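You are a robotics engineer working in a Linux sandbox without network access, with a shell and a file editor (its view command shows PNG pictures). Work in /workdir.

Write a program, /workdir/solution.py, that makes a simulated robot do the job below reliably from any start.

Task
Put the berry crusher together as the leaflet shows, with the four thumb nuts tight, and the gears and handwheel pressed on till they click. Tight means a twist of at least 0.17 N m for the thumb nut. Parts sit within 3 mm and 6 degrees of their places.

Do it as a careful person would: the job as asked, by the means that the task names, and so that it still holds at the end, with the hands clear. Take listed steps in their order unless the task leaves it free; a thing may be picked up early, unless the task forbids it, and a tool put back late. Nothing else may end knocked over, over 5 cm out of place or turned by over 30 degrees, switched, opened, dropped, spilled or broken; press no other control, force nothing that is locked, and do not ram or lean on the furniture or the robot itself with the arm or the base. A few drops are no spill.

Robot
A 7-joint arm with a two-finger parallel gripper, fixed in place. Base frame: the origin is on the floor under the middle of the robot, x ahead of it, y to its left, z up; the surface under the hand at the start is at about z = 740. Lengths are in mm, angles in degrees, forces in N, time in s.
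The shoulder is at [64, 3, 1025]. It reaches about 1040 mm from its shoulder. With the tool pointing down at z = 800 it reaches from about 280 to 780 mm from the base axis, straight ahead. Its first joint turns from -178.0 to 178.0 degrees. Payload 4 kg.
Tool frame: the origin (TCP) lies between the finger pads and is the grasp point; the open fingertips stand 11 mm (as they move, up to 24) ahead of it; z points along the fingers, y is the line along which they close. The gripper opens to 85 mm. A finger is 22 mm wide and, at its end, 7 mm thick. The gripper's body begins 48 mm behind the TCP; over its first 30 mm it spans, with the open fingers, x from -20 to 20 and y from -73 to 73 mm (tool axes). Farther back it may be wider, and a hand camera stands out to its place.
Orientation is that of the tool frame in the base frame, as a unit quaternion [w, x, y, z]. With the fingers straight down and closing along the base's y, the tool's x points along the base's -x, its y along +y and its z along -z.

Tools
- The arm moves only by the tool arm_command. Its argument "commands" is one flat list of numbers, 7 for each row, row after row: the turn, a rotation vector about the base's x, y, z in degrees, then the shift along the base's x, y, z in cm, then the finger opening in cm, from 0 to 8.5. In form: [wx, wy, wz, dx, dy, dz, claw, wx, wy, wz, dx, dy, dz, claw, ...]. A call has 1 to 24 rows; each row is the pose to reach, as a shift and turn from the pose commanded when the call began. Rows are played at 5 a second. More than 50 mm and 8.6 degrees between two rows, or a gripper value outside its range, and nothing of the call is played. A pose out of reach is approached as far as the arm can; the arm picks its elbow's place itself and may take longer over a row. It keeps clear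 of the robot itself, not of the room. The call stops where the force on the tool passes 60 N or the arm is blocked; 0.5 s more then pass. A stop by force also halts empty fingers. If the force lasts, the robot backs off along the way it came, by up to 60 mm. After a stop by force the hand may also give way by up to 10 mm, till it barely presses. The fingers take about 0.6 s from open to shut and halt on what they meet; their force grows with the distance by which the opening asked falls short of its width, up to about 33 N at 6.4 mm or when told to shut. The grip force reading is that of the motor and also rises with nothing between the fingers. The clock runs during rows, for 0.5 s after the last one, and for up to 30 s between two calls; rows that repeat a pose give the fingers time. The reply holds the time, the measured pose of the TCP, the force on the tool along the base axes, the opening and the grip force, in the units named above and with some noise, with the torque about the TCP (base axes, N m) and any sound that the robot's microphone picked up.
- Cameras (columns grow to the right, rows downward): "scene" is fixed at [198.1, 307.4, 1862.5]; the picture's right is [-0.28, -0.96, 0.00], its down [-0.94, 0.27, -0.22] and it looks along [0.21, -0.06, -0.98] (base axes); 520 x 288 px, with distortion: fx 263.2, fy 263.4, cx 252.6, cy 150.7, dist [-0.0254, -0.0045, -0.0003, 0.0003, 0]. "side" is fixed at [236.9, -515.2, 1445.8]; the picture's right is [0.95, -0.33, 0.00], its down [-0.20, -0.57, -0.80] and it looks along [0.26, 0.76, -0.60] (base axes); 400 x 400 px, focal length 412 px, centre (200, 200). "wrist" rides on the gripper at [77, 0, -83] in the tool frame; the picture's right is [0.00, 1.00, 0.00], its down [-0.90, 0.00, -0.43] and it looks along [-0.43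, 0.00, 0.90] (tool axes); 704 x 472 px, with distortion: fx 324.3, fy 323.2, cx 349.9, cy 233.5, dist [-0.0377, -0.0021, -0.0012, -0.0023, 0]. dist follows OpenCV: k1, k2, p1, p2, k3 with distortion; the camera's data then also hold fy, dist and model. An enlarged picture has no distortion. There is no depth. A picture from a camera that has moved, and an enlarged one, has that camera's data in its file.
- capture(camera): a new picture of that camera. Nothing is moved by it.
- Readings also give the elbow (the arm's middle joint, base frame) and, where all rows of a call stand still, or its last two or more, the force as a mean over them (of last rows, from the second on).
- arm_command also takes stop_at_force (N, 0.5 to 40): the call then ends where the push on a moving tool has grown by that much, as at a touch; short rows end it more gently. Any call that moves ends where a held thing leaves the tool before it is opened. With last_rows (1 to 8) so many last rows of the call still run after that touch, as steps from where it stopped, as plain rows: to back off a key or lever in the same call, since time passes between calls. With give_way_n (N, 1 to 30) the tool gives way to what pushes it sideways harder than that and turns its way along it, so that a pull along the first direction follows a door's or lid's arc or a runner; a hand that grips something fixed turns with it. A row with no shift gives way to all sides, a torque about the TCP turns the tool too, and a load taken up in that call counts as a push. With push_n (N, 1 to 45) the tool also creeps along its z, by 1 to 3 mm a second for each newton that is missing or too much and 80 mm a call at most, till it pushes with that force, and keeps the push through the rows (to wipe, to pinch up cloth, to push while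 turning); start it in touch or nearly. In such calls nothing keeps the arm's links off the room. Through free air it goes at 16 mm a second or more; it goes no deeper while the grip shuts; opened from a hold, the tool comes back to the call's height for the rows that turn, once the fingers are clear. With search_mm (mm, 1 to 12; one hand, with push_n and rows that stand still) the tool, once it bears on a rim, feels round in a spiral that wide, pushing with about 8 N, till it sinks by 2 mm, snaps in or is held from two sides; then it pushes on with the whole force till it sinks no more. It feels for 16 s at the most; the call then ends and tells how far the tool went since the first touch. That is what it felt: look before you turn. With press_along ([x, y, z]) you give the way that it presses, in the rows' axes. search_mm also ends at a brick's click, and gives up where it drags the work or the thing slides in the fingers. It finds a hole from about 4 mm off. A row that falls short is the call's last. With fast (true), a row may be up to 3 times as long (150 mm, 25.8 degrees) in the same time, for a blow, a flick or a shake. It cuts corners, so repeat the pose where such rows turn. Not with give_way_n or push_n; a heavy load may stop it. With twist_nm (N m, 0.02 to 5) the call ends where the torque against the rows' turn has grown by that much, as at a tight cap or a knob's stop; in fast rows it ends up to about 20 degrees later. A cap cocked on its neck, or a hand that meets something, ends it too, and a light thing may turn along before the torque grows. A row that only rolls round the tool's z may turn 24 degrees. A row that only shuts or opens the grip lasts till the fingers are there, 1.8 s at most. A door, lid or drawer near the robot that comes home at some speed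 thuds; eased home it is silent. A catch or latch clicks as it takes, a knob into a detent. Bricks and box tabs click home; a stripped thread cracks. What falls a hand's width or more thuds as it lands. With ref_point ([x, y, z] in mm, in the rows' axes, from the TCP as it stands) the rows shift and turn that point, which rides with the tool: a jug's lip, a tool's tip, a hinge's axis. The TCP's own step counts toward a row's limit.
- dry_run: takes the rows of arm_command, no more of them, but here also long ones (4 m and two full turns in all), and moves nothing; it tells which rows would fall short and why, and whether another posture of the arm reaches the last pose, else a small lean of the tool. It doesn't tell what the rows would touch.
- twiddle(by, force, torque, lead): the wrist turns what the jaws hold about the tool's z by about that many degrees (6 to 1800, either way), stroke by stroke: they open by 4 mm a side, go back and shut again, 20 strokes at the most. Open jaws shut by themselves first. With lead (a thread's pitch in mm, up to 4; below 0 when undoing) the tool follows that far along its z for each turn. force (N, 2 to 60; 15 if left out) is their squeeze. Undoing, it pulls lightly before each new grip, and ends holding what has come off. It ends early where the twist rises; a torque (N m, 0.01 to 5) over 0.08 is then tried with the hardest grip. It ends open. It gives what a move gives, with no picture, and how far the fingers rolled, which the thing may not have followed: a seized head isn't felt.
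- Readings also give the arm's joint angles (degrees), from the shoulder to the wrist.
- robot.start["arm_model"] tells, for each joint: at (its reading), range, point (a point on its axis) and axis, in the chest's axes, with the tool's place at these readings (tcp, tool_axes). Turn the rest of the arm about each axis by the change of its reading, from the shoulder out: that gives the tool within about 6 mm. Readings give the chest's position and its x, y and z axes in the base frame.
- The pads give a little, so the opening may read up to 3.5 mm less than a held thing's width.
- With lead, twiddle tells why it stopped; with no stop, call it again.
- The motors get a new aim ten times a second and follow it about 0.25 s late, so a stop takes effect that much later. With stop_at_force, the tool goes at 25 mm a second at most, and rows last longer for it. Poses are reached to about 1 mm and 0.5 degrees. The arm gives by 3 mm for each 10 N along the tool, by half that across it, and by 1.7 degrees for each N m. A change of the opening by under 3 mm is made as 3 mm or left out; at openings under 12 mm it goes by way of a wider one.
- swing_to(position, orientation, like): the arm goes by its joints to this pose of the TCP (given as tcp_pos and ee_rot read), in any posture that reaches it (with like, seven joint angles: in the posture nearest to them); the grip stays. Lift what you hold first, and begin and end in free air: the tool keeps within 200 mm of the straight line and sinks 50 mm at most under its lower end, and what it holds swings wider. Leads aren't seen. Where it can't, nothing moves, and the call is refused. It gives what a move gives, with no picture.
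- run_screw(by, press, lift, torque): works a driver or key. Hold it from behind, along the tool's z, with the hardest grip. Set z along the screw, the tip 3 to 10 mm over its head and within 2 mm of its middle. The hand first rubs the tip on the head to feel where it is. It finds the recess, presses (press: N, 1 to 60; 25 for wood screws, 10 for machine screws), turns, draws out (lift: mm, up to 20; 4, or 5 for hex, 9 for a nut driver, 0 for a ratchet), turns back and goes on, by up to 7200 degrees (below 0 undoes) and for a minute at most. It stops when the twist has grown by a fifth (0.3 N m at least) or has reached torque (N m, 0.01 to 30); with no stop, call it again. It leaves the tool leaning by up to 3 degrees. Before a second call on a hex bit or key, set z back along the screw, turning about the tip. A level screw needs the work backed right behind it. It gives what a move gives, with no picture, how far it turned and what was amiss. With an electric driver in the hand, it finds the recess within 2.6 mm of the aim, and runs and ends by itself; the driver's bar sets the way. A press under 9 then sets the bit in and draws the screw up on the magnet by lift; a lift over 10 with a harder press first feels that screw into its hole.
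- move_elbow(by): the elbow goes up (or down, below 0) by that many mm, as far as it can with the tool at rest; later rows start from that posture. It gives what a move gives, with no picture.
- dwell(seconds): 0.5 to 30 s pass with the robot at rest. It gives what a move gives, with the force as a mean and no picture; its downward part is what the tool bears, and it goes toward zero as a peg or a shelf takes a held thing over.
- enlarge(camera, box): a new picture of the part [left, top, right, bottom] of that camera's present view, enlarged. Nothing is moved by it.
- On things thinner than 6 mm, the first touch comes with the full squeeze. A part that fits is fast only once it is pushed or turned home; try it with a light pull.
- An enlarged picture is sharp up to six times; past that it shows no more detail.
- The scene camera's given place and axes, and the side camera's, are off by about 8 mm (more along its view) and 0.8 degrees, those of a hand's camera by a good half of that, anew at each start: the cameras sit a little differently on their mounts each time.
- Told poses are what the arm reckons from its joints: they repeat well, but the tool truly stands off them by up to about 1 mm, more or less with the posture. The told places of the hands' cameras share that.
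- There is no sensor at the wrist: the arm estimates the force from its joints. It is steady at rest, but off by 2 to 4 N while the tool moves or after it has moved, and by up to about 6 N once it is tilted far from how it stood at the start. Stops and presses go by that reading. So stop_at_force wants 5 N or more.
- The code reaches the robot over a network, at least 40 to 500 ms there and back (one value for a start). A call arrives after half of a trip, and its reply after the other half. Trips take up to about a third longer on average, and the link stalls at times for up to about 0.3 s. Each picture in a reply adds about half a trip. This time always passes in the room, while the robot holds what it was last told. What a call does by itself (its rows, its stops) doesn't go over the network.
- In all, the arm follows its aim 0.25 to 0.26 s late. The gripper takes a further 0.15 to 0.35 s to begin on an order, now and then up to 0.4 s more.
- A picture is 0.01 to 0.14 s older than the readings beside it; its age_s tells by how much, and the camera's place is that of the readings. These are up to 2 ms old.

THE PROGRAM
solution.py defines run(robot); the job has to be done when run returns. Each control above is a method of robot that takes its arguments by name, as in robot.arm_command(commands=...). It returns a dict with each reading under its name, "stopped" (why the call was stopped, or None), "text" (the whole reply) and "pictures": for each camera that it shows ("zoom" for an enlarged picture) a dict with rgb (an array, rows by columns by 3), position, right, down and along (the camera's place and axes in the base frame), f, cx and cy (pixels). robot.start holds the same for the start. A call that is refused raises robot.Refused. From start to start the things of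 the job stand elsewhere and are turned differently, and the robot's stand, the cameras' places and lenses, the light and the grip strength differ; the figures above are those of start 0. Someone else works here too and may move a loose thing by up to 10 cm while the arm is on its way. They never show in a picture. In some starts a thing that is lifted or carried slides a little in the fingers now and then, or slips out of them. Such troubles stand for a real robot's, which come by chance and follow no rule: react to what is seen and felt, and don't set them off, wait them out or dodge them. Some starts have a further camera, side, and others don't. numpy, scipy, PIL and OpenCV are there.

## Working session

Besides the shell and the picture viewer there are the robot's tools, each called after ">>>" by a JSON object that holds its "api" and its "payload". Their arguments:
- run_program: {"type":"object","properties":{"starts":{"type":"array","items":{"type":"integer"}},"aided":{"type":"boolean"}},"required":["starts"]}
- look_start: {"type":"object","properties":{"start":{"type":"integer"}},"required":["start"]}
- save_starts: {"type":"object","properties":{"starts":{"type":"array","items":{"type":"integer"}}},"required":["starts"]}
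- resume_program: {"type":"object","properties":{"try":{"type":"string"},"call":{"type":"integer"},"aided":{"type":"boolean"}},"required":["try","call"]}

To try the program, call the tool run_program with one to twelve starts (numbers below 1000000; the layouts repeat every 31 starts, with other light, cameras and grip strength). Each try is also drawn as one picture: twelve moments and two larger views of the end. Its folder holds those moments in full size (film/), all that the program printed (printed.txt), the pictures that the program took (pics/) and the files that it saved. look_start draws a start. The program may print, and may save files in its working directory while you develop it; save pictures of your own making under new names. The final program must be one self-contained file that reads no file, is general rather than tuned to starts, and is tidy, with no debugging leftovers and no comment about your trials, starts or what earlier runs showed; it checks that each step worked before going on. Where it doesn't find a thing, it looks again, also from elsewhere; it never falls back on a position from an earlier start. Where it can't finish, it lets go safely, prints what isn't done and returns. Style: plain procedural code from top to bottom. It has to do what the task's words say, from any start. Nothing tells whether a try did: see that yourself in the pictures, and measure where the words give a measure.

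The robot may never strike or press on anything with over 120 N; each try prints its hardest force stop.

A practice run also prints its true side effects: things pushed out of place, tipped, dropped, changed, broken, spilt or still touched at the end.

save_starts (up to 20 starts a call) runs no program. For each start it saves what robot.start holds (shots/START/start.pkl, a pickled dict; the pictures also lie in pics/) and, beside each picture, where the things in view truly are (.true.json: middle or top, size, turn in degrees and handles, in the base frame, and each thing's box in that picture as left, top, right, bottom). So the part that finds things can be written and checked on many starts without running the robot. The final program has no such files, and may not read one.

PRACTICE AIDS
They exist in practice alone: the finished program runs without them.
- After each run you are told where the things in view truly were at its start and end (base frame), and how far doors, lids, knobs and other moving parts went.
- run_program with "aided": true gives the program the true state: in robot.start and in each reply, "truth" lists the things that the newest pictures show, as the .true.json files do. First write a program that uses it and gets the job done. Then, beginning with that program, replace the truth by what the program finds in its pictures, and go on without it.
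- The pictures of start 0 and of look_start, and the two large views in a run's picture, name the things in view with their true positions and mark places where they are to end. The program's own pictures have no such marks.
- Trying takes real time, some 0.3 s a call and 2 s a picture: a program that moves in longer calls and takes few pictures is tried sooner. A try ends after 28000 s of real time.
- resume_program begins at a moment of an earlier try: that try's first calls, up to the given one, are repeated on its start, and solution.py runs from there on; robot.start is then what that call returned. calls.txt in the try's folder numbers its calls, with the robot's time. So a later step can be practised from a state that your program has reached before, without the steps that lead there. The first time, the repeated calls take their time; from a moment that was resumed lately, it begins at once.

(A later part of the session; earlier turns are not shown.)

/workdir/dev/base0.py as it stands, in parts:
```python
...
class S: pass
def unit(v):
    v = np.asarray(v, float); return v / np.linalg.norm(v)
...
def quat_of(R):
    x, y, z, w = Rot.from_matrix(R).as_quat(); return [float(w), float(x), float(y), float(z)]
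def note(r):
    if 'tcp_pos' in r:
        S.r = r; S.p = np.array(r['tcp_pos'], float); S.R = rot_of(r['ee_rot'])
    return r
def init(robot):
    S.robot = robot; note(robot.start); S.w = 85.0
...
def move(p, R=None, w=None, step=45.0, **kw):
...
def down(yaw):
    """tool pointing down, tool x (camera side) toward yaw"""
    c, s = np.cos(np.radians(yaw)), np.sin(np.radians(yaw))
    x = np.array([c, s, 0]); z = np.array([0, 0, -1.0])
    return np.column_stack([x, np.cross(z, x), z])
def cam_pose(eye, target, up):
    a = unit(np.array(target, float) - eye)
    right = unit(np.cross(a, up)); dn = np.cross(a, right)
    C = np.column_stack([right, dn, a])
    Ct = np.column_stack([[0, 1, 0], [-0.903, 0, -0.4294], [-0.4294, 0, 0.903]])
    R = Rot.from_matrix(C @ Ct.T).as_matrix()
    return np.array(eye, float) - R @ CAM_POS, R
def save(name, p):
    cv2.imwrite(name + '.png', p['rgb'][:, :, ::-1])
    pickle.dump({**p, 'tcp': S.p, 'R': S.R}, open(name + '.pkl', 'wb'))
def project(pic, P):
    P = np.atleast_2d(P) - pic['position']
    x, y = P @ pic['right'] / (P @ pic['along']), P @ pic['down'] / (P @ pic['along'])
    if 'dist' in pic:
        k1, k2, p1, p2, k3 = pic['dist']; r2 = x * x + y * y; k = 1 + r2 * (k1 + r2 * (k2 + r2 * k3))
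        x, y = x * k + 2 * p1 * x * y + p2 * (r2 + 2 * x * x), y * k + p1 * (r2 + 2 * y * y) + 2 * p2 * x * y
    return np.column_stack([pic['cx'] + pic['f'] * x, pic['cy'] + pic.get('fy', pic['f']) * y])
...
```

```bash
cd /workdir/runs/003_start0; python3 - <<'E'
import cv2,numpy as np
ims=[cv2.imread(f'panel{i}.png') for i in range(1,13)]
ims=[i[:470,60:640] for i in ims]
cv2.imwrite('/tmp/a.png',np.vstack([np.hstack(ims[0:3]),np.hstack(ims[3:6])]))
cv2.imwrite('/tmp/b.png',np.vstack([np.hstack(ims[6:9]),np.hstack(ims[9:12])]))
E
```

```text
(no output)
```

View /tmp/a.png

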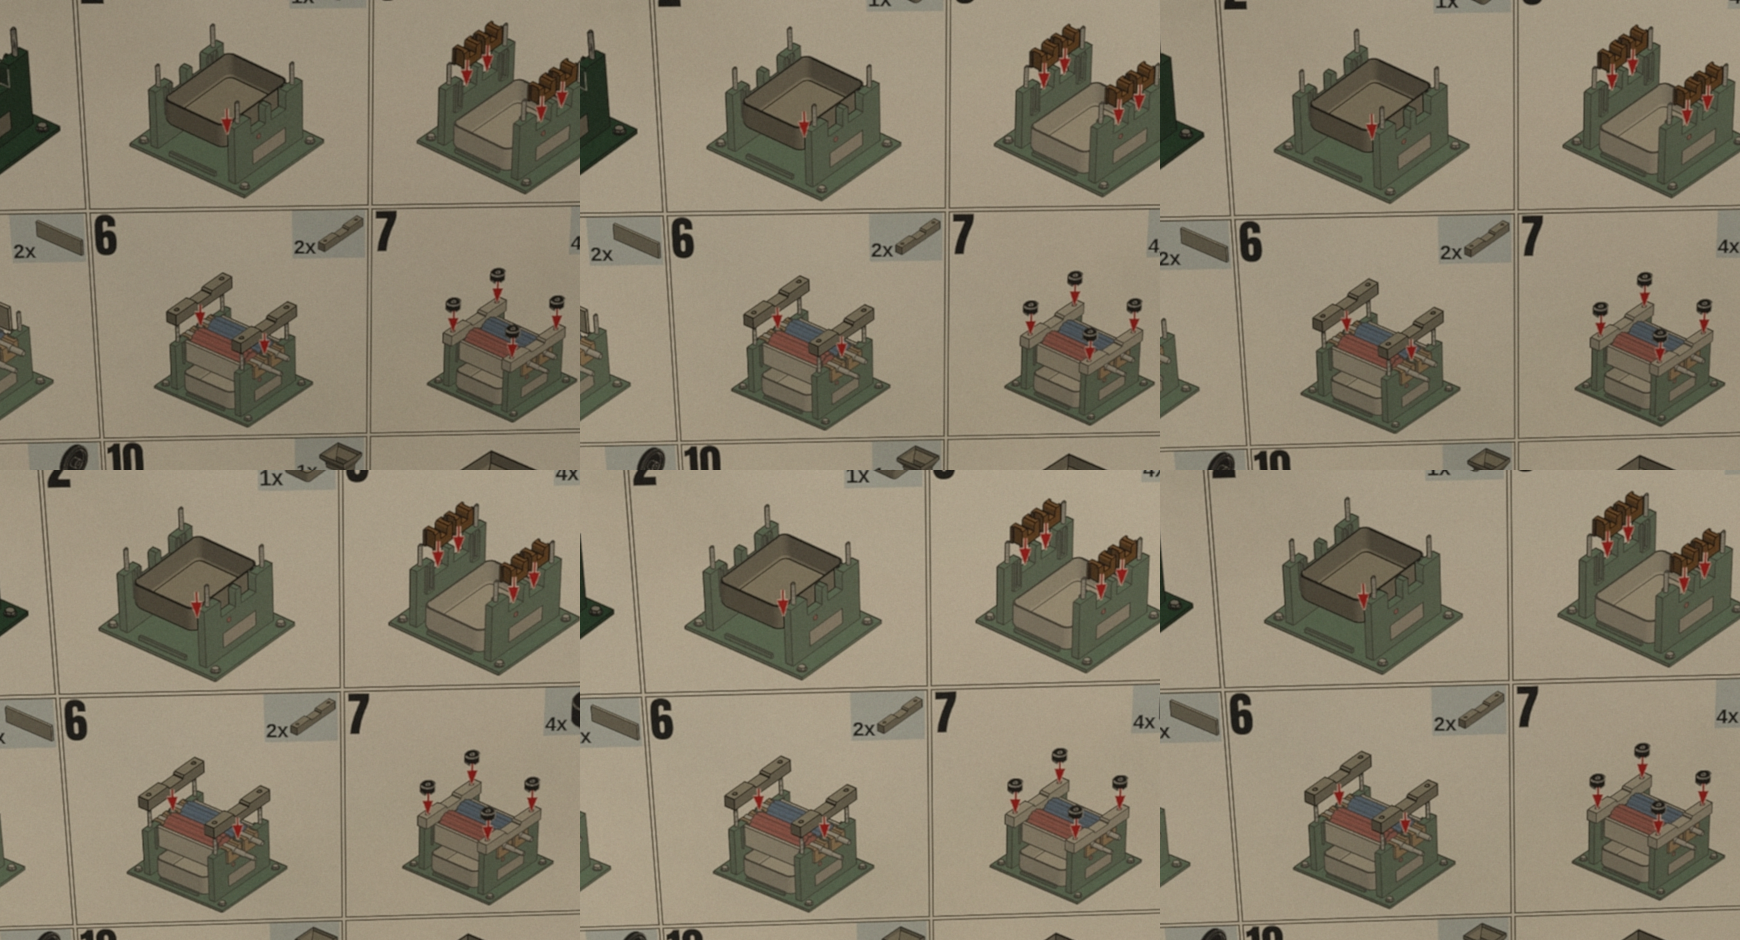

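View /tmp/b.png

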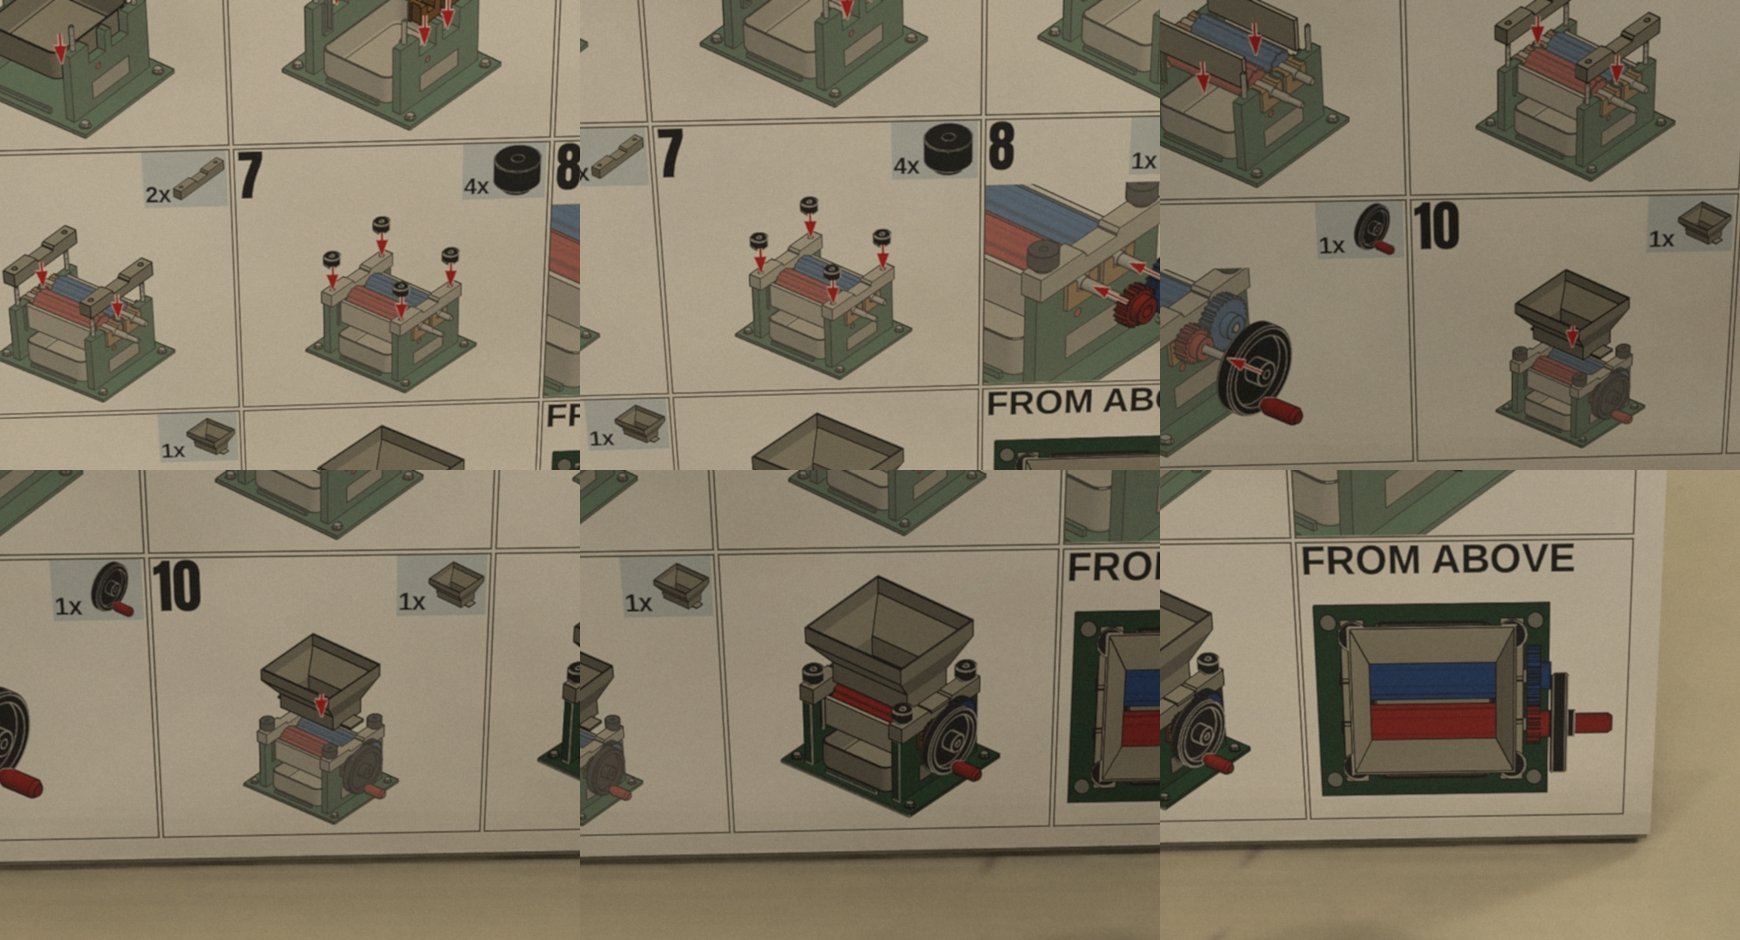

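```bash
cd /workdir; cat dev/base0.py > solution.py; cat >> solution.py <<'E'
def zoom(name,P,size,flip=False):
    pic=S.pic
    uv=project(pic,P)[0]; d=(np.array(P)-pic['position'])@pic['along']
    h=size/2*pic['f']/d; w=h*1.49
    box=[max(0,uv[0]-w),max(0,uv[1]-h),min(704,uv[0]+w),min(472,uv[1]+h)]
    try:
        z=S.robot.enlarge(camera='wrist',box=[int(round(b)) for b in box])['pictures']['zoom']
        save(name,z)
    except S.robot.Refused as e: print(name,e)
def cap(name):
    S.pic=S.robot.capture(camera='wrist')['pictures']['wrist']; save(name,S.pic)
def run(robot):
    init(robot)
    a=np.array([668,445,740.]); b=np.array([875,81,740.]); t=np.array([818,554,993.])
    u=unit(b-a); v=t-a; v=v-u*(v@u); H=np.linalg.norm(v); v=v/H; W=np.linalg.norm(b-a)
    n=np.cross(u,v)
    c=(a+b)/2+v*H/2
    p,R=cam_pose(c+n*330+[0,0,60],c,[0,0,-1])
    r=move(p,R); cap('leaf')
    for j in range(3):
        for i in range(4):
            q=a+u*W*(0.03+0.94*(i+0.5)/4)+v*H*(0.15+0.275*(2-j))
            zoom(f'panel{j*4+i+1}',q,95)
    F=np.array([495,335,790.])
    for k,(az,el) in enumerate([(210,88),(210,60),(210,40),(170,45),(250,45),(290,50),(130,50)]):
        e=F+300*np.array([np.cos(np.radians(az))*np.cos(np.radians(el)),np.sin(np.radians(az))*np.cos(np.radians(el)),np.sin(np.radians(el))])
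        p,R=cam_pose(e,F,[-np.cos(np.radians(az))*(-1),-np.sin(np.radians(az))*(-1),0])
        r=move(p,R); print(k,np.round(p-S.p,1),r['joint angles']); cap(f'f{k}'); zoom(f'fz{k}',F,220)
E
```

```text
(no output)
```

>>> {"api": "run_program", "payload": {"starts": [0]}}

```text
start 0: the program ran to its end; ended at 17 s after 35 calls; force stops 0; side effects: none; picture: runs/004_start0/film.png
truly, at the start (base frame, mm): juice pan middle [533.0, 604.0, 760.0], turned -42.0 degrees; bronze bearing middle [369.0, 552.0, 753.0], turned 73.0 degrees; bronze bearing middle [358.0, 471.0, 753.0], turned -113.0 degrees; bronze bearing middle [302.0, 331.0, 753.0], turned 164.0 degrees; bronze bearing middle [246.0, 504.0, 753.0], turned 152.0 degrees; splash guard middle [114.0, 387.0, 764.0], turned -16.0 degrees; clamp bar middle [410.0, 116.0, 751.0], turned 47.0 degrees; splash guard middle [127.0, 431.0, 764.0], turned -16.0 degrees; clamp bar middle [438.0, 180.0, 751.0], turned -125.0 degrees; red roller middle [580.0, 13.0, 759.0], turned 34.0 degrees; blue roller middle [614.0, 126.0, 759.0], turned 40.0 degrees; hopper middle [335.0, 693.0, 784.0], turned -117.0 degrees; thumb nut middle [467.0, 21.0, 750.0], turned 47.0 degrees; thumb nut middle [288.0, 214.0, 750.0], turned 48.0 degrees; thumb nut middle [694.0, -99.0, 750.0], turned -7.0 degrees; thumb nut middle [558.0, -82.0, 750.0], turned -92.0 degrees
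truly, at the end (base frame, mm): juice pan middle [533.0, 604.0, 760.0], turned -42.0 degrees; bronze bearing middle [369.0, 552.0, 753.0], turned 73.0 degrees; bronze bearing middle [358.0, 471.0, 753.0], turned -113.0 degrees; bronze bearing middle [302.0, 331.0, 753.0], turned 164.0 degrees; bronze bearing middle [246.0, 504.0, 753.0], turned 152.0 degrees; splash guard middle [114.0, 387.0, 764.0], turned -16.0 degrees; clamp bar middle [410.0, 116.0, 751.0], turned 47.0 degrees; splash guard middle [127.0, 431.0, 764.0], turned -16.0 degrees; clamp bar middle [438.0, 180.0, 751.0], turned -125.0 degrees; red roller middle [580.0, 13.0, 759.0], turned 34.0 degrees; blue roller middle [614.0, 126.0, 759.0], turned 40.0 degrees; hopper middle [335.0, 693.0, 784.0], turned -117.0 degrees; thumb nut middle [467.0, 21.0, 750.0], turned 47.0 degrees; thumb nut middle [288.0, 214.0, 750.0], turned 48.0 degrees; thumb nut middle [694.0, -99.0, 750.0], turned -7.0 degrees; thumb nut middle [558.0, -82.0, 750.0], turned -92.0 degrees
0 [-163.5  105.6  -76.3] [175.1, -58.0, 92.9, 48.7, 67.8, 93.9, 163.2]
1 [0.6 0.7 0.3] [173.7, -53.3, 89.7, 91.9, 57.4, 86.5, 124.5]
2 [-0.8 -0.7 -0.8] [161.9, -43.0, 85.7, 125.1, 73.5, 61.9, 98.5]
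3 [-1.3 48.1  6. ] [175.3, -41.6, 93.8, 116.5, 69.4, 68.4, 82.5]
4 [-0.5  0.2 -0.3] [150.1, -65.1, 74.6, 109.2, 66.0, 75.8, 165.9]
5 [45.8  8.7  5.9] [168.1, -90.9, 45.0, 99.3, 84.5, 116.7, 175.4]
6 [-25.   84.9   1.9] [175.5, -50.4, 94.0, 99.2, 66.9, 76.5, 101.6]
```

```bash
cd /workdir/runs/004_start0; python3 - <<'E'
import cv2,numpy as np
ims=[cv2.resize(cv2.imread(f'panel{i}.png'),(704,472))[::-1,::-1] for i in range(1,13)]
ims=[i[:470,70:640] for i in ims]
cv2.imwrite('/tmp/a.png',np.clip(np.vstack([np.hstack([ims[0],ims[2],ims[3]]),np.hstack([ims[4],ims[5],ims[7]])])*1.4,0,255))
ims=[cv2.resize(cv2.imread(f'fz{i}.png'),(704,472)) for i in (1,2,3,4)]
cv2.imwrite('/tmp/b.png',np.clip(np.vstack([np.hstack(ims[0:2]),np.hstack(ims[2:4])])*1.3,0,255))
E
```

```text
[ WARN:0@0.141] global loadsave.cpp:1063 imwrite_ Unsupported depth image for selected encoder is fallbacked to CV_8U.
```

View /tmp/a.png

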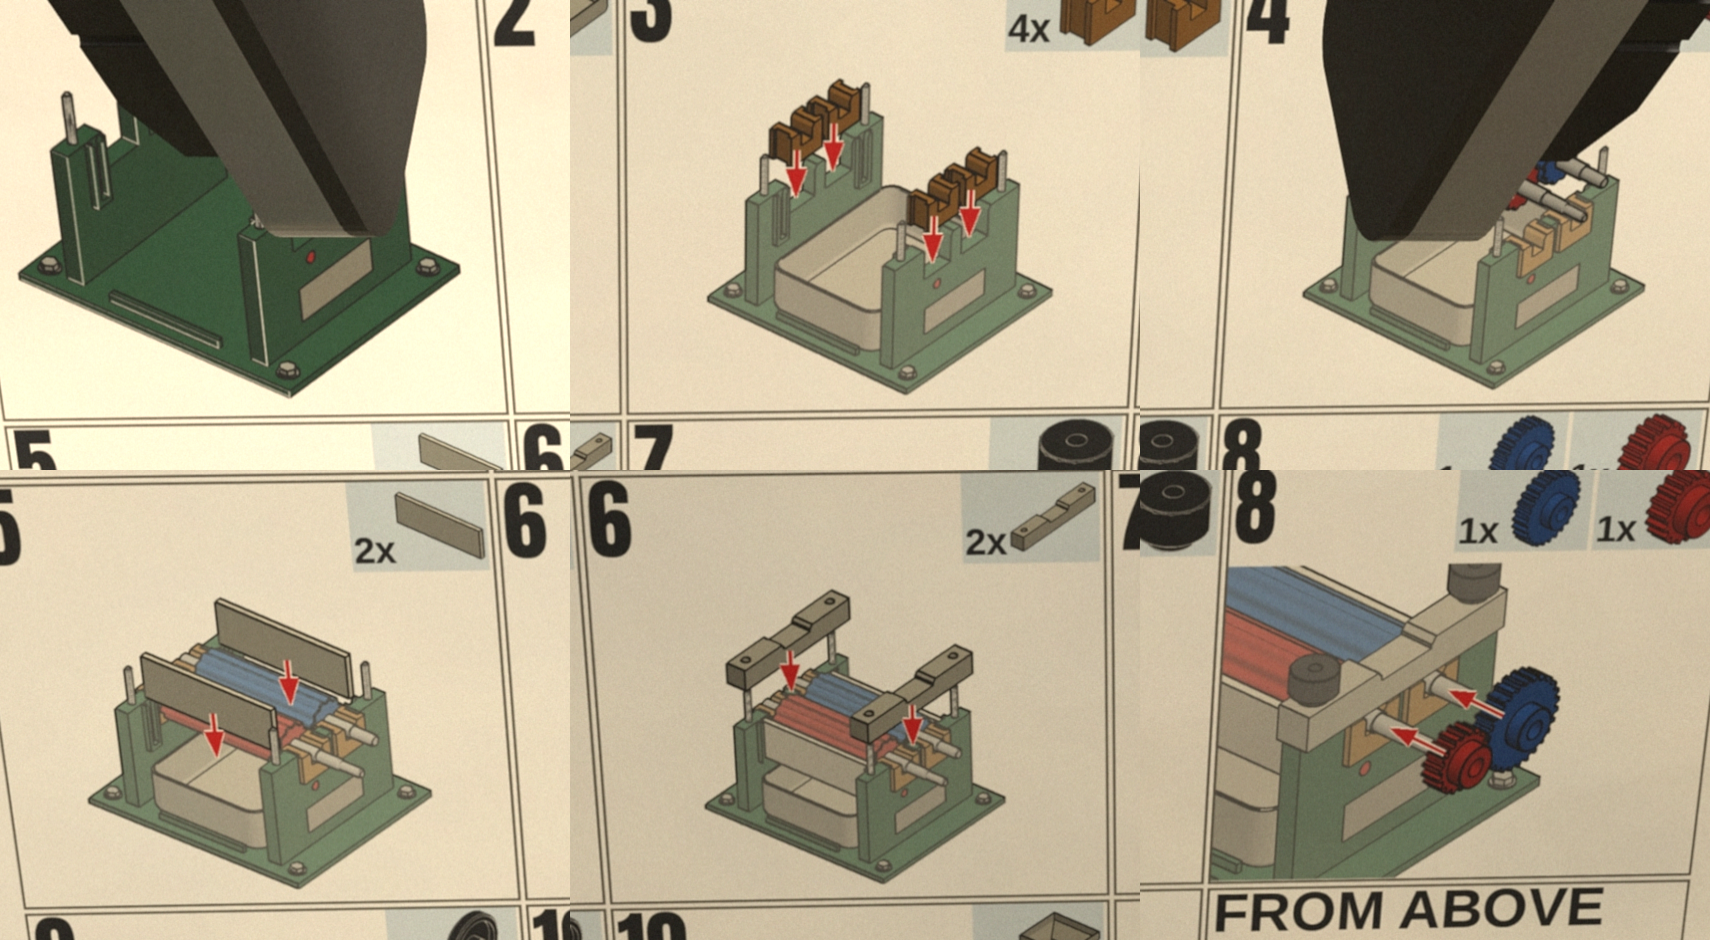

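View /tmp/b.png

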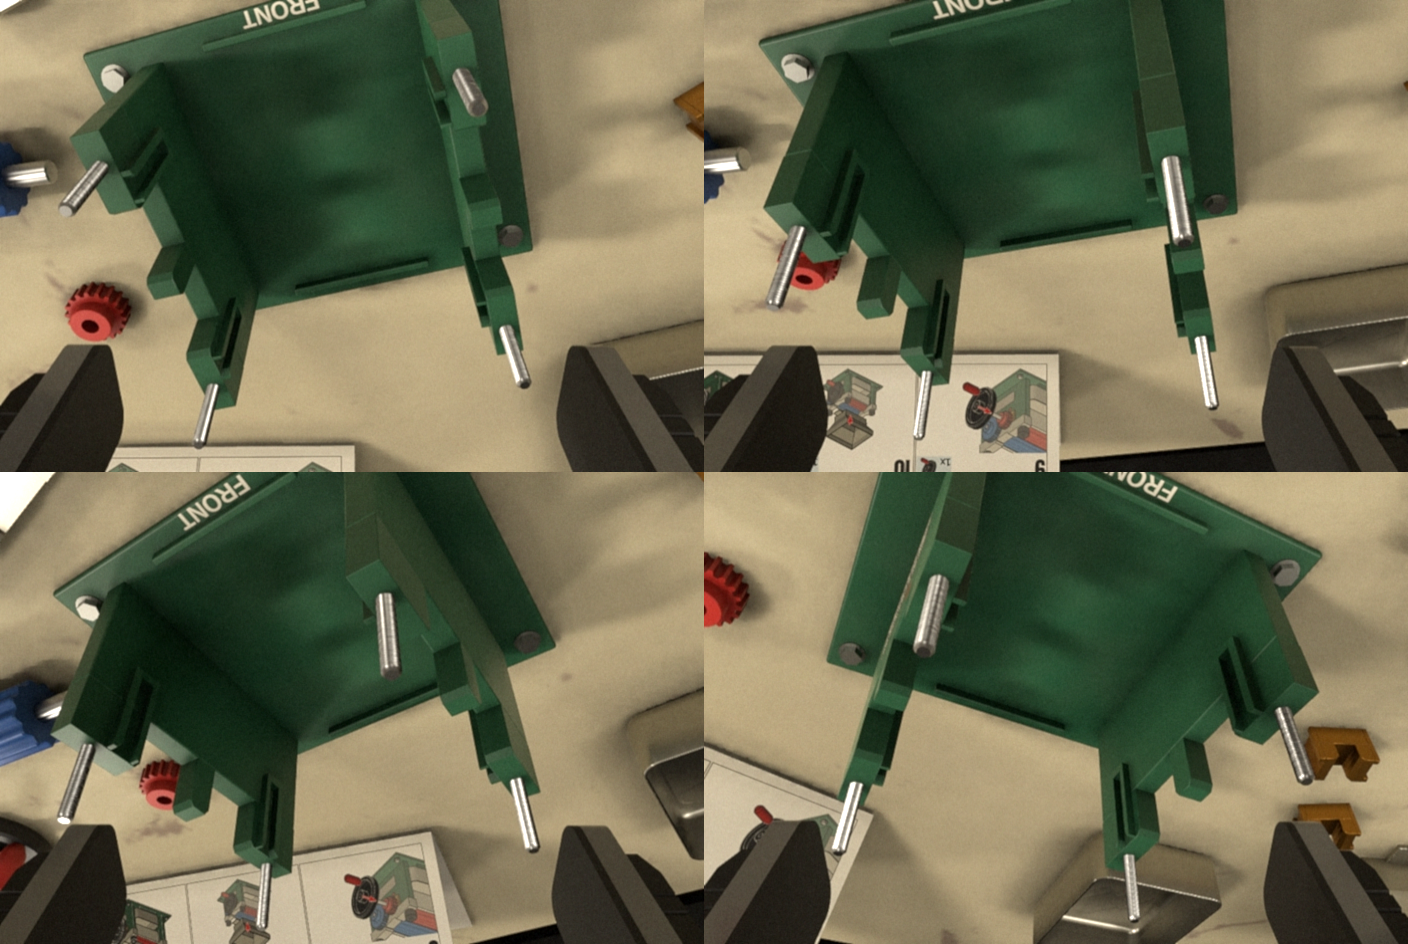

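```bash
cd /workdir; cat > dev/kin0.py <<'E'
def arm_init(start):
    m = start['arm_model']
    S.q0 = np.array(m['at']); S.lim = np.array(m['range'])
    C = np.array(start['chest axes']).T; c = np.array(start['chest position'])
    S.pts = np.array(m['point']) @ C.T + c
    S.axs = np.array([unit(a) for a in m['axis']]) @ C.T
    S.tcp0 = C @ np.array(m['tcp']) + c
    S.R0 = Rot.from_matrix(C @ np.array(m['tool_axes']).T).as_matrix()
def fk(q):
    R, t = np.eye(3), np.zeros(3); P, A = [], []
    for i in range(7):
        P.append(R @ S.pts[i] + t); A.append(R @ S.axs[i])
        Ri = cv2.Rodrigues(S.axs[i] * np.radians(q[i] - S.q0[i]))[0]
        t = t + R @ (S.pts[i] - Ri @ S.pts[i]); R = R @ Ri
    return R @ S.tcp0 + t, R @ S.R0, np.array(P), np.array(A)
def ik(p, R, q, rest=None, n=60):
    q = np.array(q, float)
    for k in range(n):
        t, Q, P, A = fk(q)
        e = np.r_[(p - t) / 300, cv2.Rodrigues(R @ Q.T)[0].ravel()]
        J = np.vstack([np.cross(A, t - P).T / 300, A.T])
        Ji = J.T @ np.linalg.inv(J @ J.T + 1e-3 * np.eye(6))
        d = Ji @ e
        if rest is not None and k < n - 10:
            d += (np.eye(7) - Ji @ J) @ (np.radians(rest - q) * [0, 0, .5, 0, 0, 0, 0])
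        d *= min(1, 0.4 / (np.abs(d).max() + 1e-9))
        q = np.clip(q + np.degrees(d), S.lim[:, 0], S.lim[:, 1])
    return q, np.linalg.norm(e) * 300
def natural(p, R):
    best = None
    for j7 in (-120, 0, 120):
        az = np.degrees(np.arctan2(p[1], p[0] - 60))
        q, e = ik(p, R, [az, 40, 0, 80, 0, 60, j7], np.zeros(7))
        c = e * 10 + np.abs(q[6]) / 100 + abs(q[4]) / 50
        if best is None or c < best[0]: best = (c, q, e)
    return best[1], best[2]
def swing(p, R):
    q, e = natural(np.array(p, float), R)
    try:
        r = note(S.robot.swing_to(position=[float(v) for v in p], orientation=quat_of(R), like=[float(v) for v in q]))
        print('swing', np.round(q), round(e, 1), r['joint angles'], r['time'], np.round(p - S.p, 1))
        return True
    except S.robot.Refused as x:
        print('refused', np.round(q), e, x); return False
E
cat dev/base0.py dev/kin0.py > dev/b1.py
python3 - <<'E'
import sys; sys.path.insert(0,'/workdir/dev')
from b1 import *
np.set_printoptions(precision=1,suppress=True)
d=pickle.load(open('/workdir/shots/0/start.pkl','rb'))
arm_init(d)
t,R,P,A=fk(np.zeros(7)); print(t,R,P,A,sep='\n')
print(fk([171.4, -53.2, 103.3, 51.0, 57.8, 83.2, 167.4])[0])
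for yaw in (0,90,180,270):
    print(yaw,natural(np.array([500,0,800.]),down(yaw)))
import json
for s in range(16):
    d=pickle.load(open(f'/workdir/shots/{s}/start.pkl','rb'))
    T=json.load(open(f'/workdir/shots/{s}/pics/000_scene.true.json'))['things']
    r=[np.hypot(t['centre'][0]-60,t['centre'][1]) for t in T]
    az=[np.degrees(np.arctan2(t['centre'][1],t['centre'][0]-60)) for t in T]
    print(s,d['joint angles'],len(T),np.round([min(r),max(r),min(az),max(az)]),T[int(np.argmax(r))]['name'],T[0]['foot_top_z'],sorted(set((t['name'][:8],tuple(t['size']),t['tilt']) for t in T)) if s<3 else hash(tuple(sorted(set((t['name'][:8],tuple(t['size']),t['tilt']) for t in T)))))
E
```

```text
[  59.9    1.2 2069.6]
[[-1.  0. -0.]
 [-0. -1. -0.]
 [-0. -0.  1.]]
[[  60.    -0.2  896.5]
 [  60.1   -5.6 1024.9]
 [  60.   -11.9 1235.3]
 [  60.    -5.6 1445.7]
 [  60.     0.8 1654.2]
 [  59.9    1.  1760.1]
 [  59.9    1.2 1927.6]]
[[ 0.  0.  1.]
 [-0.  1.  0.]
 [-0.  0. -1.]
 [-0.  1. -0.]
 [ 0. -0. -1.]
 [-0.  1.  0.]
 [ 0.  0. -1.]]
[ 708.6  226.5 1071.1]
0 (array([ -0.2,  36.8,  -0. , 106.5,  -0. ,  36.6,   0.1]), np.float64(2.967313579606113e-13))
90 (array([ -0.2,  36.8,  -0. , 106.5,  -0. ,  36.7,  90.1]), np.float64(3.410605131648481e-13))
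180 (array([   3.4,   36.8,    5.2,  106.7,   -5.2,   36.8, -175. ]), np.float64(0.6879271269990427))
270 (array([ -0.2,  36.8,  -0. , 106.5,  -0. ,  36.6, -89.9]), np.float64(4.099037227506403e-13))
0 [130.0, -31.3, 90.5, 80.3, 31.6, 98.0, 145.5] 16 [313. 767.  -9.  82.] juice pan [740.0, 780.0] [('blue rol', (39.0, 39.0, 182.0), 90), ('bronze b', (21.0, 36.0, 26.0), 0), ('clamp ba', (20.0, 144.0, 22.0), 0), ('hopper', (156.0, 132.0, 88.0), 0), ('juice pa', (106.0, 140.0, 40.0), 0), ('red roll', (39.0, 39.0, 202.0), 90), ('splash g', (122.0, 6.0, 40.0), 0), ('thumb nu', (25.0, 25.0, 19.0), 0)]
1 [-9.9, 11.1, -39.3, 85.6, 7.0, 85.9, 150.6] 16 [343. 804.   6.  79.] thumb nut [740.0, 780.0] [('blue rol', (39.0, 39.0, 182.0), 90), ('bronze b', (21.0, 36.0, 26.0), 0), ('clamp ba', (20.0, 144.0, 22.0), 0), ('hopper', (156.0, 132.0, 88.0), 0), ('juice pa', (106.0, 140.0, 40.0), 0), ('red roll', (39.0, 39.0, 202.0), 90), ('splash g', (122.0, 6.0, 40.0), 0), ('thumb nu', (25.0, 25.0, 19.0), 0)]
2 [16.7, 12.7, 35.9, 77.6, -7.4, 92.1, -161.7] 16 [337. 771.  -8.  78.] bronze bearing [740.0, 780.0] [('blue rol', (39.0, 39.0, 182.0), 90), ('bronze b', (21.0, 36.0, 26.0), 0), ('clamp ba', (20.0, 144.0, 22.0), 0), ('hopper', (156.0, 132.0, 88.0), 0), ('juice pa', (106.0, 140.0, 40.0), 0), ('red roll', (39.0, 39.0, 202.0), 90), ('splash g', (122.0, 6.0, 40.0), 0), ('thumb nu', (25.0, 25.0, 19.0), 0)]
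3 [132.0, -30.9, 91.3, 81.0, 31.2, 97.0, 143.9] 16 [322. 720.   4.  87.] juice pan [740.0, 780.0] -2074795018080183167
4 [-60.9, 25.5, -101.1, 89.1, 25.1, 95.5, 141.2] 16 [316. 678. -16.  89.] hopper [740.0, 780.0] -2074795018080183167
5 [-34.0, 23.1, -66.4, 79.9, 21.0, 90.4, 149.6] 16 [310. 695.   5.  79.] bronze bearing [740.0, 780.0] -2074795018080183167
6 [16.7, 1.5, -12.2, 87.9, 0.3, 90.7, 151.1] 16 [305. 911. -20.  61.] hopper [740.0, 780.0] -2074795018080183167
7 [15.1, 14.6, -24.2, 80.7, 5.9, 85.9, 140.9] 16 [359. 804. -13.  56.] hopper [740.0, 780.0] -2074795018080183167
8 [28.2, 13.7, -10.9, 77.8, 2.6, 88.8, 141.1] 16 [298. 766. -13.  78.] juice pan [740.0, 780.0] -2074795018080183167
9 [15.3, 19.6, -23.2, 78.3, 7.7, 83.5, 141.8] 16 [324. 768. -12.  79.] juice pan [740.0, 780.0] -2074795018080183167
10 [94.2, 8.7, -1.6, 84.9, 0.2, 86.4, 84.4] 16 [299. 781.   5.  92.] hopper [740.0, 780.0] -2074795018080183167
11 [47.5, 2.7, -0.8, 89.5, 0.0, 87.8, 131.7] 16 [321. 769.   0.  87.] hopper [740.0, 780.0] -2074795018080183167
12 [14.0, 27.5, -26.1, 71.5, 11.8, 83.6, 141.1] 16 [321. 765. -12.  91.] bronze bearing [740.0, 780.0] -2074795018080183167
13 [108.9, -21.8, 74.1, 90.9, 21.1, 95.0, 145.9] 16 [346. 767.   0.  83.] hopper [740.0, 780.0] -2074795018080183167
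14 [48.0, 34.3, 92.2, 91.7, -34.1, 89.8, -135.0] 16 [292. 716.  -3.  88.] hopper [740.0, 780.0] -2074795018080183167
15 [28.6, 16.9, -10.5, 77.6, 3.0, 85.7, 141.2] 16 [330. 691.  -0.  84.] thumb nut [740.0, 780.0] -2074795018080183167
```

```bash
cd /workdir; cat >> dev/b1.py <<'E'
def zoom(name,P,size):
    pic=S.pic
    uv=project(pic,P)[0]; d=(np.array(P)-pic['position'])@pic['along']
    h=max(40,size/2*pic['f']/d); w=h*1.49
    box=[max(0,uv[0]-w),max(0,uv[1]-h),min(704,uv[0]+w),min(472,uv[1]+h)]
    try:
        z=S.robot.enlarge(camera='wrist',box=[int(round(b)) for b in box])['pictures']['zoom']
        save(name,z); return z
    except S.robot.Refused as e: print(name,e)
def cap(name):
    S.pic=S.robot.capture(camera='wrist')['pictures']['wrist']; save(name,S.pic)
def view(F,az,el,dist):
    F=np.array(F,float); a,e=np.radians([az,el])
    h=np.array([np.cos(a),np.sin(a),0])
    eye=F+dist*(h*np.cos(e)+[0,0,np.sin(e)])
    side=np.array([-h[1],h[0],0])
    for up in (h,side+h*0.5,-side+h*0.5,side,-side,-h):
        p,R=cam_pose(eye,F,up)
        q,err=natural(p,R)
        if err<0.1 and q[3]>8 and p[2]>850 and not (np.linalg.norm(p[:2]-[495,335])<200 and p[2]<900) and p[0]*0.87+p[1]*0.49<860:
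            if S.p[2]<930: move(S.p+[0,0,930-S.p[2]])
            hi=p+[0,0,max(0,930-p[2])]
            if swing(hi,R):
                move(p,R); S.robot.dwell(seconds=0.5); return True
    return False
E
cat dev/b1.py > solution.py; cat >> solution.py <<'E'
def run(robot):
    init(robot); arm_init(robot.start)
    items=[('frame',[495,335,800],240,330),('bear',[302,331,753],60,250),('bar',[425,148,751],150,270),('roll',[597,70,759],190,290),('nut',[467,21,750],50,240),
      ('guard',[120,409,760],130,260),('pan',[533,604,760],170,300),('hop',[335,693,784],200,320),('rgear',[640,243,750],60,260),('bgear',[747,-21,750],70,250),('wheel',[752,110,755],110,270)]
    for name,F,size,dist in items:
        a0=np.degrees(np.arctan2(F[1],F[0]))+180
        vs=[(a0,89),(a0,50),(a0+60,45),(a0-60,45),(a0+120,55),(a0-120,55),(a0,28)]
        if name=='frame': vs+=[(310,30),(130,35),(40,65),(a0+90,89),(a0+180,85)]
        for k,(az,el) in enumerate(vs):
            if view(F,az,el,dist):
                cap(f'{name}{k}_c'); zoom(f'{name}{k}',F,size)
            else: print('no view',name,k)
E
```

```text
(no output)
```

>>> {"api": "run_program", "payload": {"starts": [0]}}

```text
start 0: the program ran to its end; ended at 710 s after 363 calls; force stops 0; side effects: none; picture: runs/005_start0/film.png
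truly, at the start (base frame, mm): juice pan middle [533.0, 604.0, 760.0], turned -42.0 degrees; bronze bearing middle [369.0, 552.0, 753.0], turned 73.0 degrees; bronze bearing middle [358.0, 471.0, 753.0], turned -113.0 degrees; bronze bearing middle [302.0, 331.0, 753.0], turned 164.0 degrees; bronze bearing middle [246.0, 504.0, 753.0], turned 152.0 degrees; splash guard middle [114.0, 387.0, 764.0], turned -16.0 degrees; clamp bar middle [410.0, 116.0, 751.0], turned 47.0 degrees; splash guard middle [127.0, 431.0, 764.0], turned -16.0 degrees; clamp bar middle [438.0, 180.0, 751.0], turned -125.0 degrees; red roller middle [580.0, 13.0, 759.0], turned 34.0 degrees; blue roller middle [614.0, 126.0, 759.0], turned 40.0 degrees; hopper middle [335.0, 693.0, 784.0], turned -117.0 degrees; thumb nut middle [467.0, 21.0, 750.0], turned 47.0 degrees; thumb nut middle [288.0, 214.0, 750.0], turned 48.0 degrees; thumb nut middle [694.0, -99.0, 750.0], turned -7.0 degrees; thumb nut middle [558.0, -82.0, 750.0], turned -92.0 degrees
truly, at the end (base frame, mm): juice pan middle [533.0, 604.0, 760.0], turned -42.0 degrees; bronze bearing middle [369.0, 552.0, 753.0], turned 73.0 degrees; bronze bearing middle [358.0, 471.0, 753.0], turned -113.0 degrees; bronze bearing middle [302.0, 331.0, 753.0], turned 164.0 degrees; bronze bearing middle [246.0, 504.0, 753.0], turned 152.0 degrees; splash guard middle [114.0, 387.0, 764.0], turned -16.0 degrees; clamp bar middle [410.0, 116.0, 751.0], turned 47.0 degrees; splash guard middle [127.0, 431.0, 764.0], turned -16.0 degrees; clamp bar middle [438.0, 180.0, 751.0], turned -125.0 degrees; red roller middle [580.0, 13.0, 759.0], turned 34.0 degrees; blue roller middle [614.0, 126.0, 759.0], turned 40.0 degrees; hopper middle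 [335.0, 693.0, 784.0], turned -117.0 degrees; thumb nut middle [467.0, 21.0, 750.0], turned 47.0 degrees; thumb nut middle [288.0, 214.0, 750.0], turned 48.0 degrees; thumb nut middle [694.0, -99.0, 750.0], turned -7.0 degrees; thumb nut middle [558.0, -82.0, 750.0], turned -92.0 degrees
0.  38.  -0.  69.   2.  59. 174.] 0.0 [67.4, 37.7, -4.1, 69.2, 4.5, 58.6, 171.8] 518.0 [ 0.2 -0.1  0.4]
swing [  51.   52.   -0.   44.  -19.   79. -104.] 0.0 [51.4, 52.0, 1.1, 44.2, -20.2, 78.5, -103.3] 534.6 [ 0.3  0.2 -0.3]
swing [86. 60.  0. 28. 19. 90. 99.] 0.0 [85.7, 59.6, -1.2, 28.3, 20.4, 89.2, 98.2] 547.7 [-0.5  0.3  0.3]
no view hop 4
no view hop 5
swing [ 72.  25.   0. 112.  32.   8. 142.] 0.0 [71.1, 24.8, -1.5, 111.7, 37.6, 9.2, 136.3] 554.9 [ 0.5 -0.3  0.2]
refused [  34.   77.    1.    2.   21.  117. -121.] 31.541722840691154 it found no way there; nothing moved
swing [ 10.  70.  -0.  12. -22. 111. 122.] 0.0 [9.8, 70.3, -4.8, 12.0, -17.3, 111.2, 121.2] 563.8 [0.2 0.8 0.1]
no view rgear 1
swing [  6.  39.  -0.  75. -21.  62. -96.] 0.0 [6.7, 39.2, 1.6, 75.2, -22.8, 62.2, -94.2] 578.8 [-0.2  0.3  0.1]
no view rgear 3
swing [ 14.  63.  -0.  24.  -8.  99. -54.] 0.0 [14.4, 62.8, 0.0, 24.1, -8.0, 98.8, -54.5] 585.4 [-0.3 -0.1  0.1]
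no view rgear 5
no view rgear 6
swing [  12.   66.    0.   21.   25.   98. -101.] 0.0 [12.3, 65.9, 2.0, 21.7, 23.2, 96.7, -101.2] 592.1 [ 0.1 -0.2  0.1]
swing [  17.   35.    0.   93.   51.   43. -174.] 0.0 [17.6, 34.8, 1.4, 93.7, 50.2, 42.0, -173.0] 599.7 [ 0.5  0.  -0.1]
swing [-17.  48.  -0.  57. -20.  71. -99.] 0.0 [-16.6, 48.3, -0.3, 57.0, -19.8, 70.4, -99.3] 606.8 [0.1 0.  0.3]
swing [ 13.  48.   0.  57.  20.  70. 100.] 0.0 [12.6, 48.2, -0.4, 57.1, 20.4, 70.4, 99.1] 620.8 [ 0.1  0.1 -0.4]
swing [-22.  64.  -0.  30. -33.  90.  22.] 0.0 [-22.7, 64.3, -2.0, 29.5, -31.6, 89.2, 22.1] 628.8 [ 0.1 -0.1  0.3]
swing [ 19.  64.   0.  30.  33.  89. -22.] 0.0 [19.1, 64.0, 2.3, 29.8, 31.5, 88.9, -21.2] 636.1 [-0.1  0.1 -0.9]
no view bgear 6
swing [ -5.  73.  -0.   6. -26. 105.  97.] 0.0 [-4.8, 73.4, -9.4, 5.3, -16.4, 104.6, 96.6] 646.4 [-0.6 -0.3  0.3]
swing [  34.   34.    5.  103.   69.   38. -175.] 11.0 [38.6, 34.4, 11.2, 102.4, 65.2, 35.8, -174.2] 663.9 [-0.1  0.5 -0.4]
swing [ -7.  49.  -0.  55. -20.  72. -99.] 0.0 [-6.8, 49.4, -0.8, 54.9, -19.1, 71.3, -99.8] 671.4 [-0.2 -0.1  0.5]
swing [25. 50.  0. 53. 20. 73. 98.] 0.0 [24.7, 50.1, 0.5, 53.3, 19.3, 72.6, 98.6] 685.8 [ 0.  -0.2  0.5]
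swing [-12.  71.  -0.  15. -34.  96.  17.] 0.0 [-12.2, 70.7, -3.4, 15.4, -30.6, 95.3, 17.3] 694.0 [0.1 0.2 1.1]
refused [ 30.  76.  -0.   3.  34. 102. -15.] 1.0204145764314628e-12 it found no way there; nothing moved
no view wheel 5
swing [  8.  25.  -2. 112.  13.   7. 166.] 0.0 [6.0, 24.6, -4.5, 112.3, 20.0, 6.9, 159.9] 707.5 [ 0.2 -0.6  0.1]
```

```bash
cd /workdir; cat > dev/mont.py <<'E'
import sys,cv2,numpy as np
# mont.py cols cellw files...
cols=int(sys.argv[1]); w=int(sys.argv[2]); ims=[]
for f in sys.argv[3:]:
    i=cv2.imread(f)
    if i is None: continue
    h=int(w*472/704); s=min(w/i.shape[1],h/i.shape[0]); i=cv2.resize(i,(int(i.shape[1]*s),int(i.shape[0]*s)),interpolation=cv2.INTER_AREA)
    c=np.zeros((h,w,3),np.uint8); c[:i.shape[0],:i.shape[1]]=(255*(i/255.)**0.8).astype(np.uint8)
    cv2.putText(c,f.split('/')[-1][:-4],(3,14),0,0.5,(0,255,255),1); ims.append(c)
while len(ims)%cols: ims.append(ims[0]*0)
cv2.imwrite('/tmp/a.png',np.vstack([np.hstack(ims[i:i+cols]) for i in range(0,len(ims),cols)]))
E
cd runs/005_start0; ls *.png | grep -v _c | tr '\n' ' '; python3 ../../dev/mont.py 3 520 frame{0,1,2,3,4,5,6,7,8,9,10,11}.png
```

```text
bar0.png bar1.png bar2.png bar4.png bar5.png bear0.png bear1.png bear3.png bear5.png bgear0.png bgear1.png bgear2.png bgear3.png bgear4.png bgear5.png film.png frame0.png frame1.png frame10.png frame11.png frame2.png frame3.png frame4.png frame5.png frame6.png frame7.png frame8.png frame9.png guard0.png guard1.png guard2.png guard3.png guard4.png guard5.png hop0.png hop1.png hop2.png hop3.png hop6.png nut0.png nut1.png nut2.png nut3.png nut4.png nut5.png pan0.png pan1.png pan2.png pan3.png rgear0.png rgear2.png rgear4.png roll0.png roll1.png roll2.png roll3.png roll4.png roll5.png wheel0.png wheel1.png wheel2.png wheel3.png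 wheel4.png wheel6.png 
```

View /tmp/a.png

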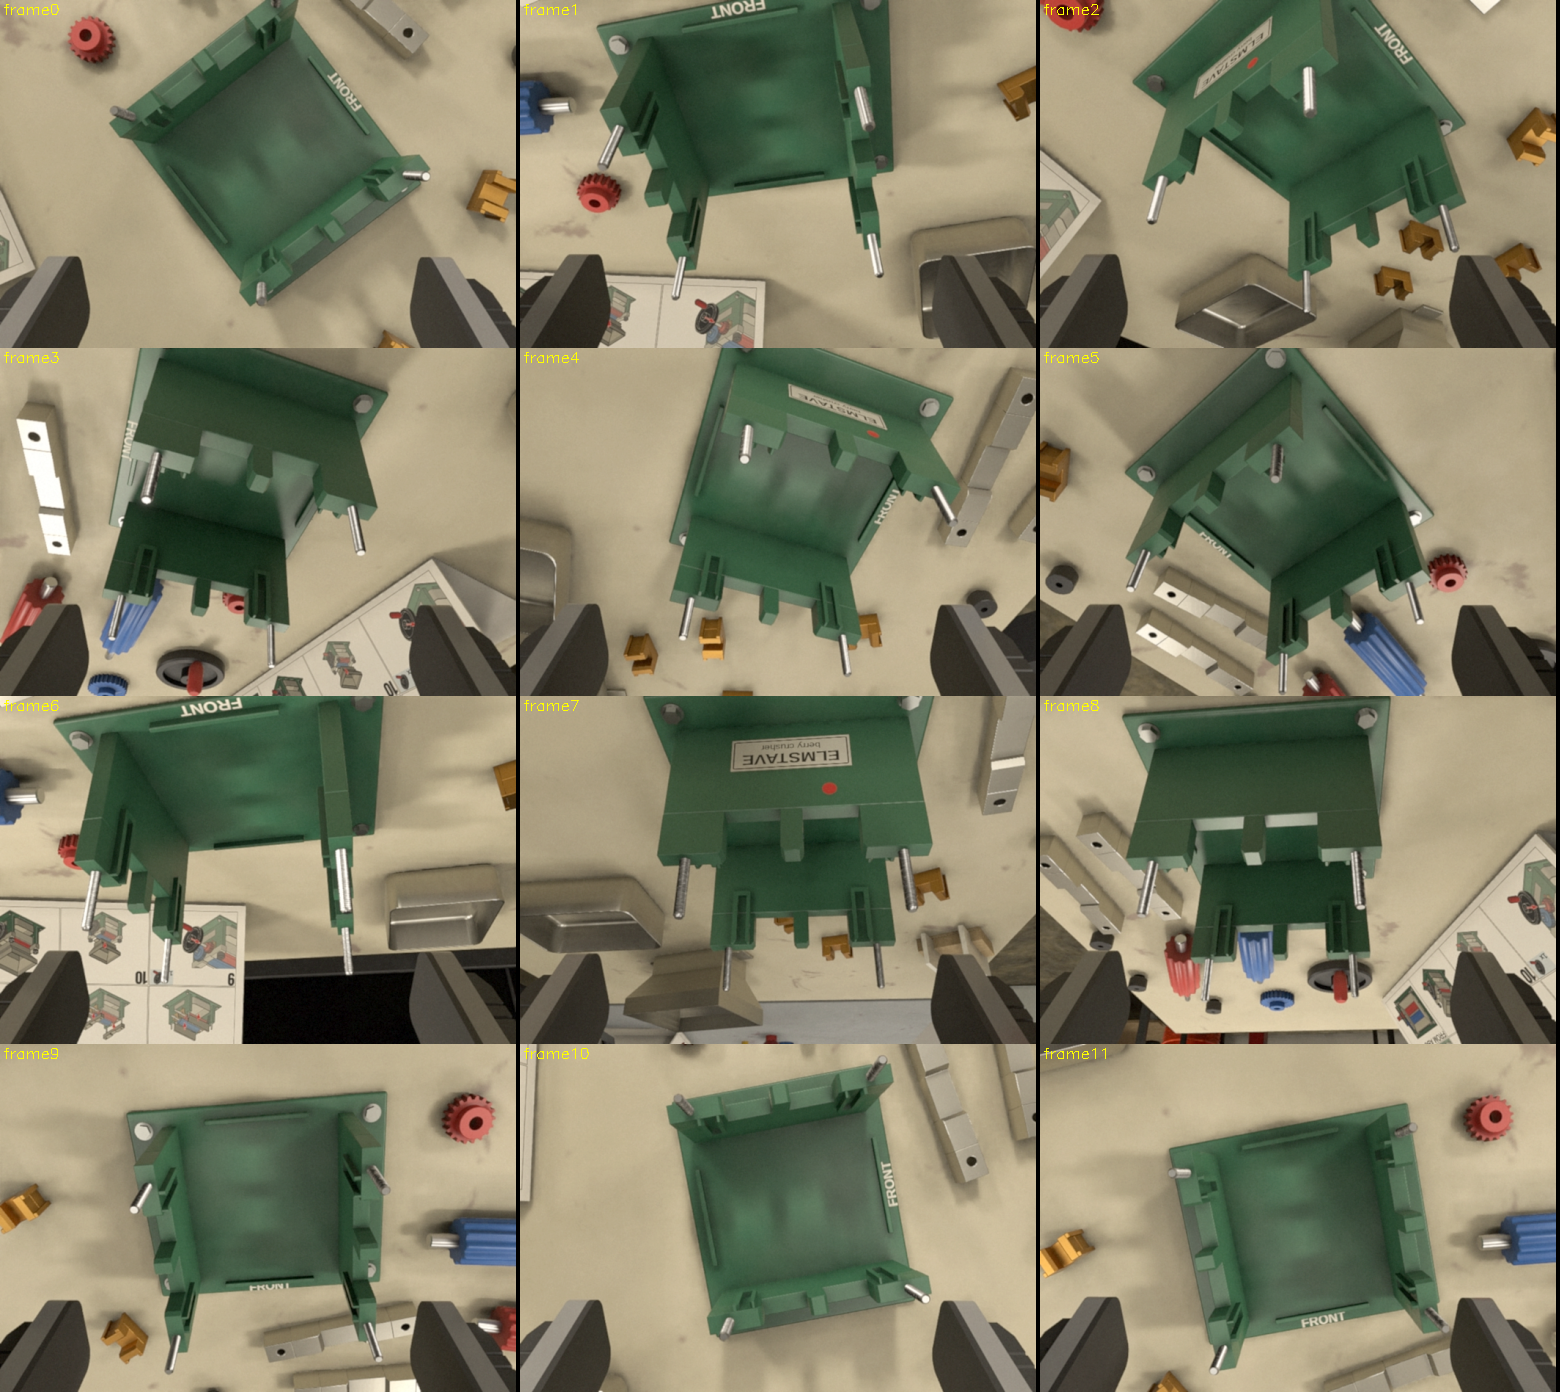

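```bash
cd /workdir/runs/005_start0; python3 ../../dev/mont.py 4 420 bear{0,1,3,5}.png nut{0,1}.png bar{1,2}.png roll{0,1,2,4}.png guard{0,1,2,3}.png rgear{0,2}.png bgear{0,2}.png
```

```text
(no output)
```

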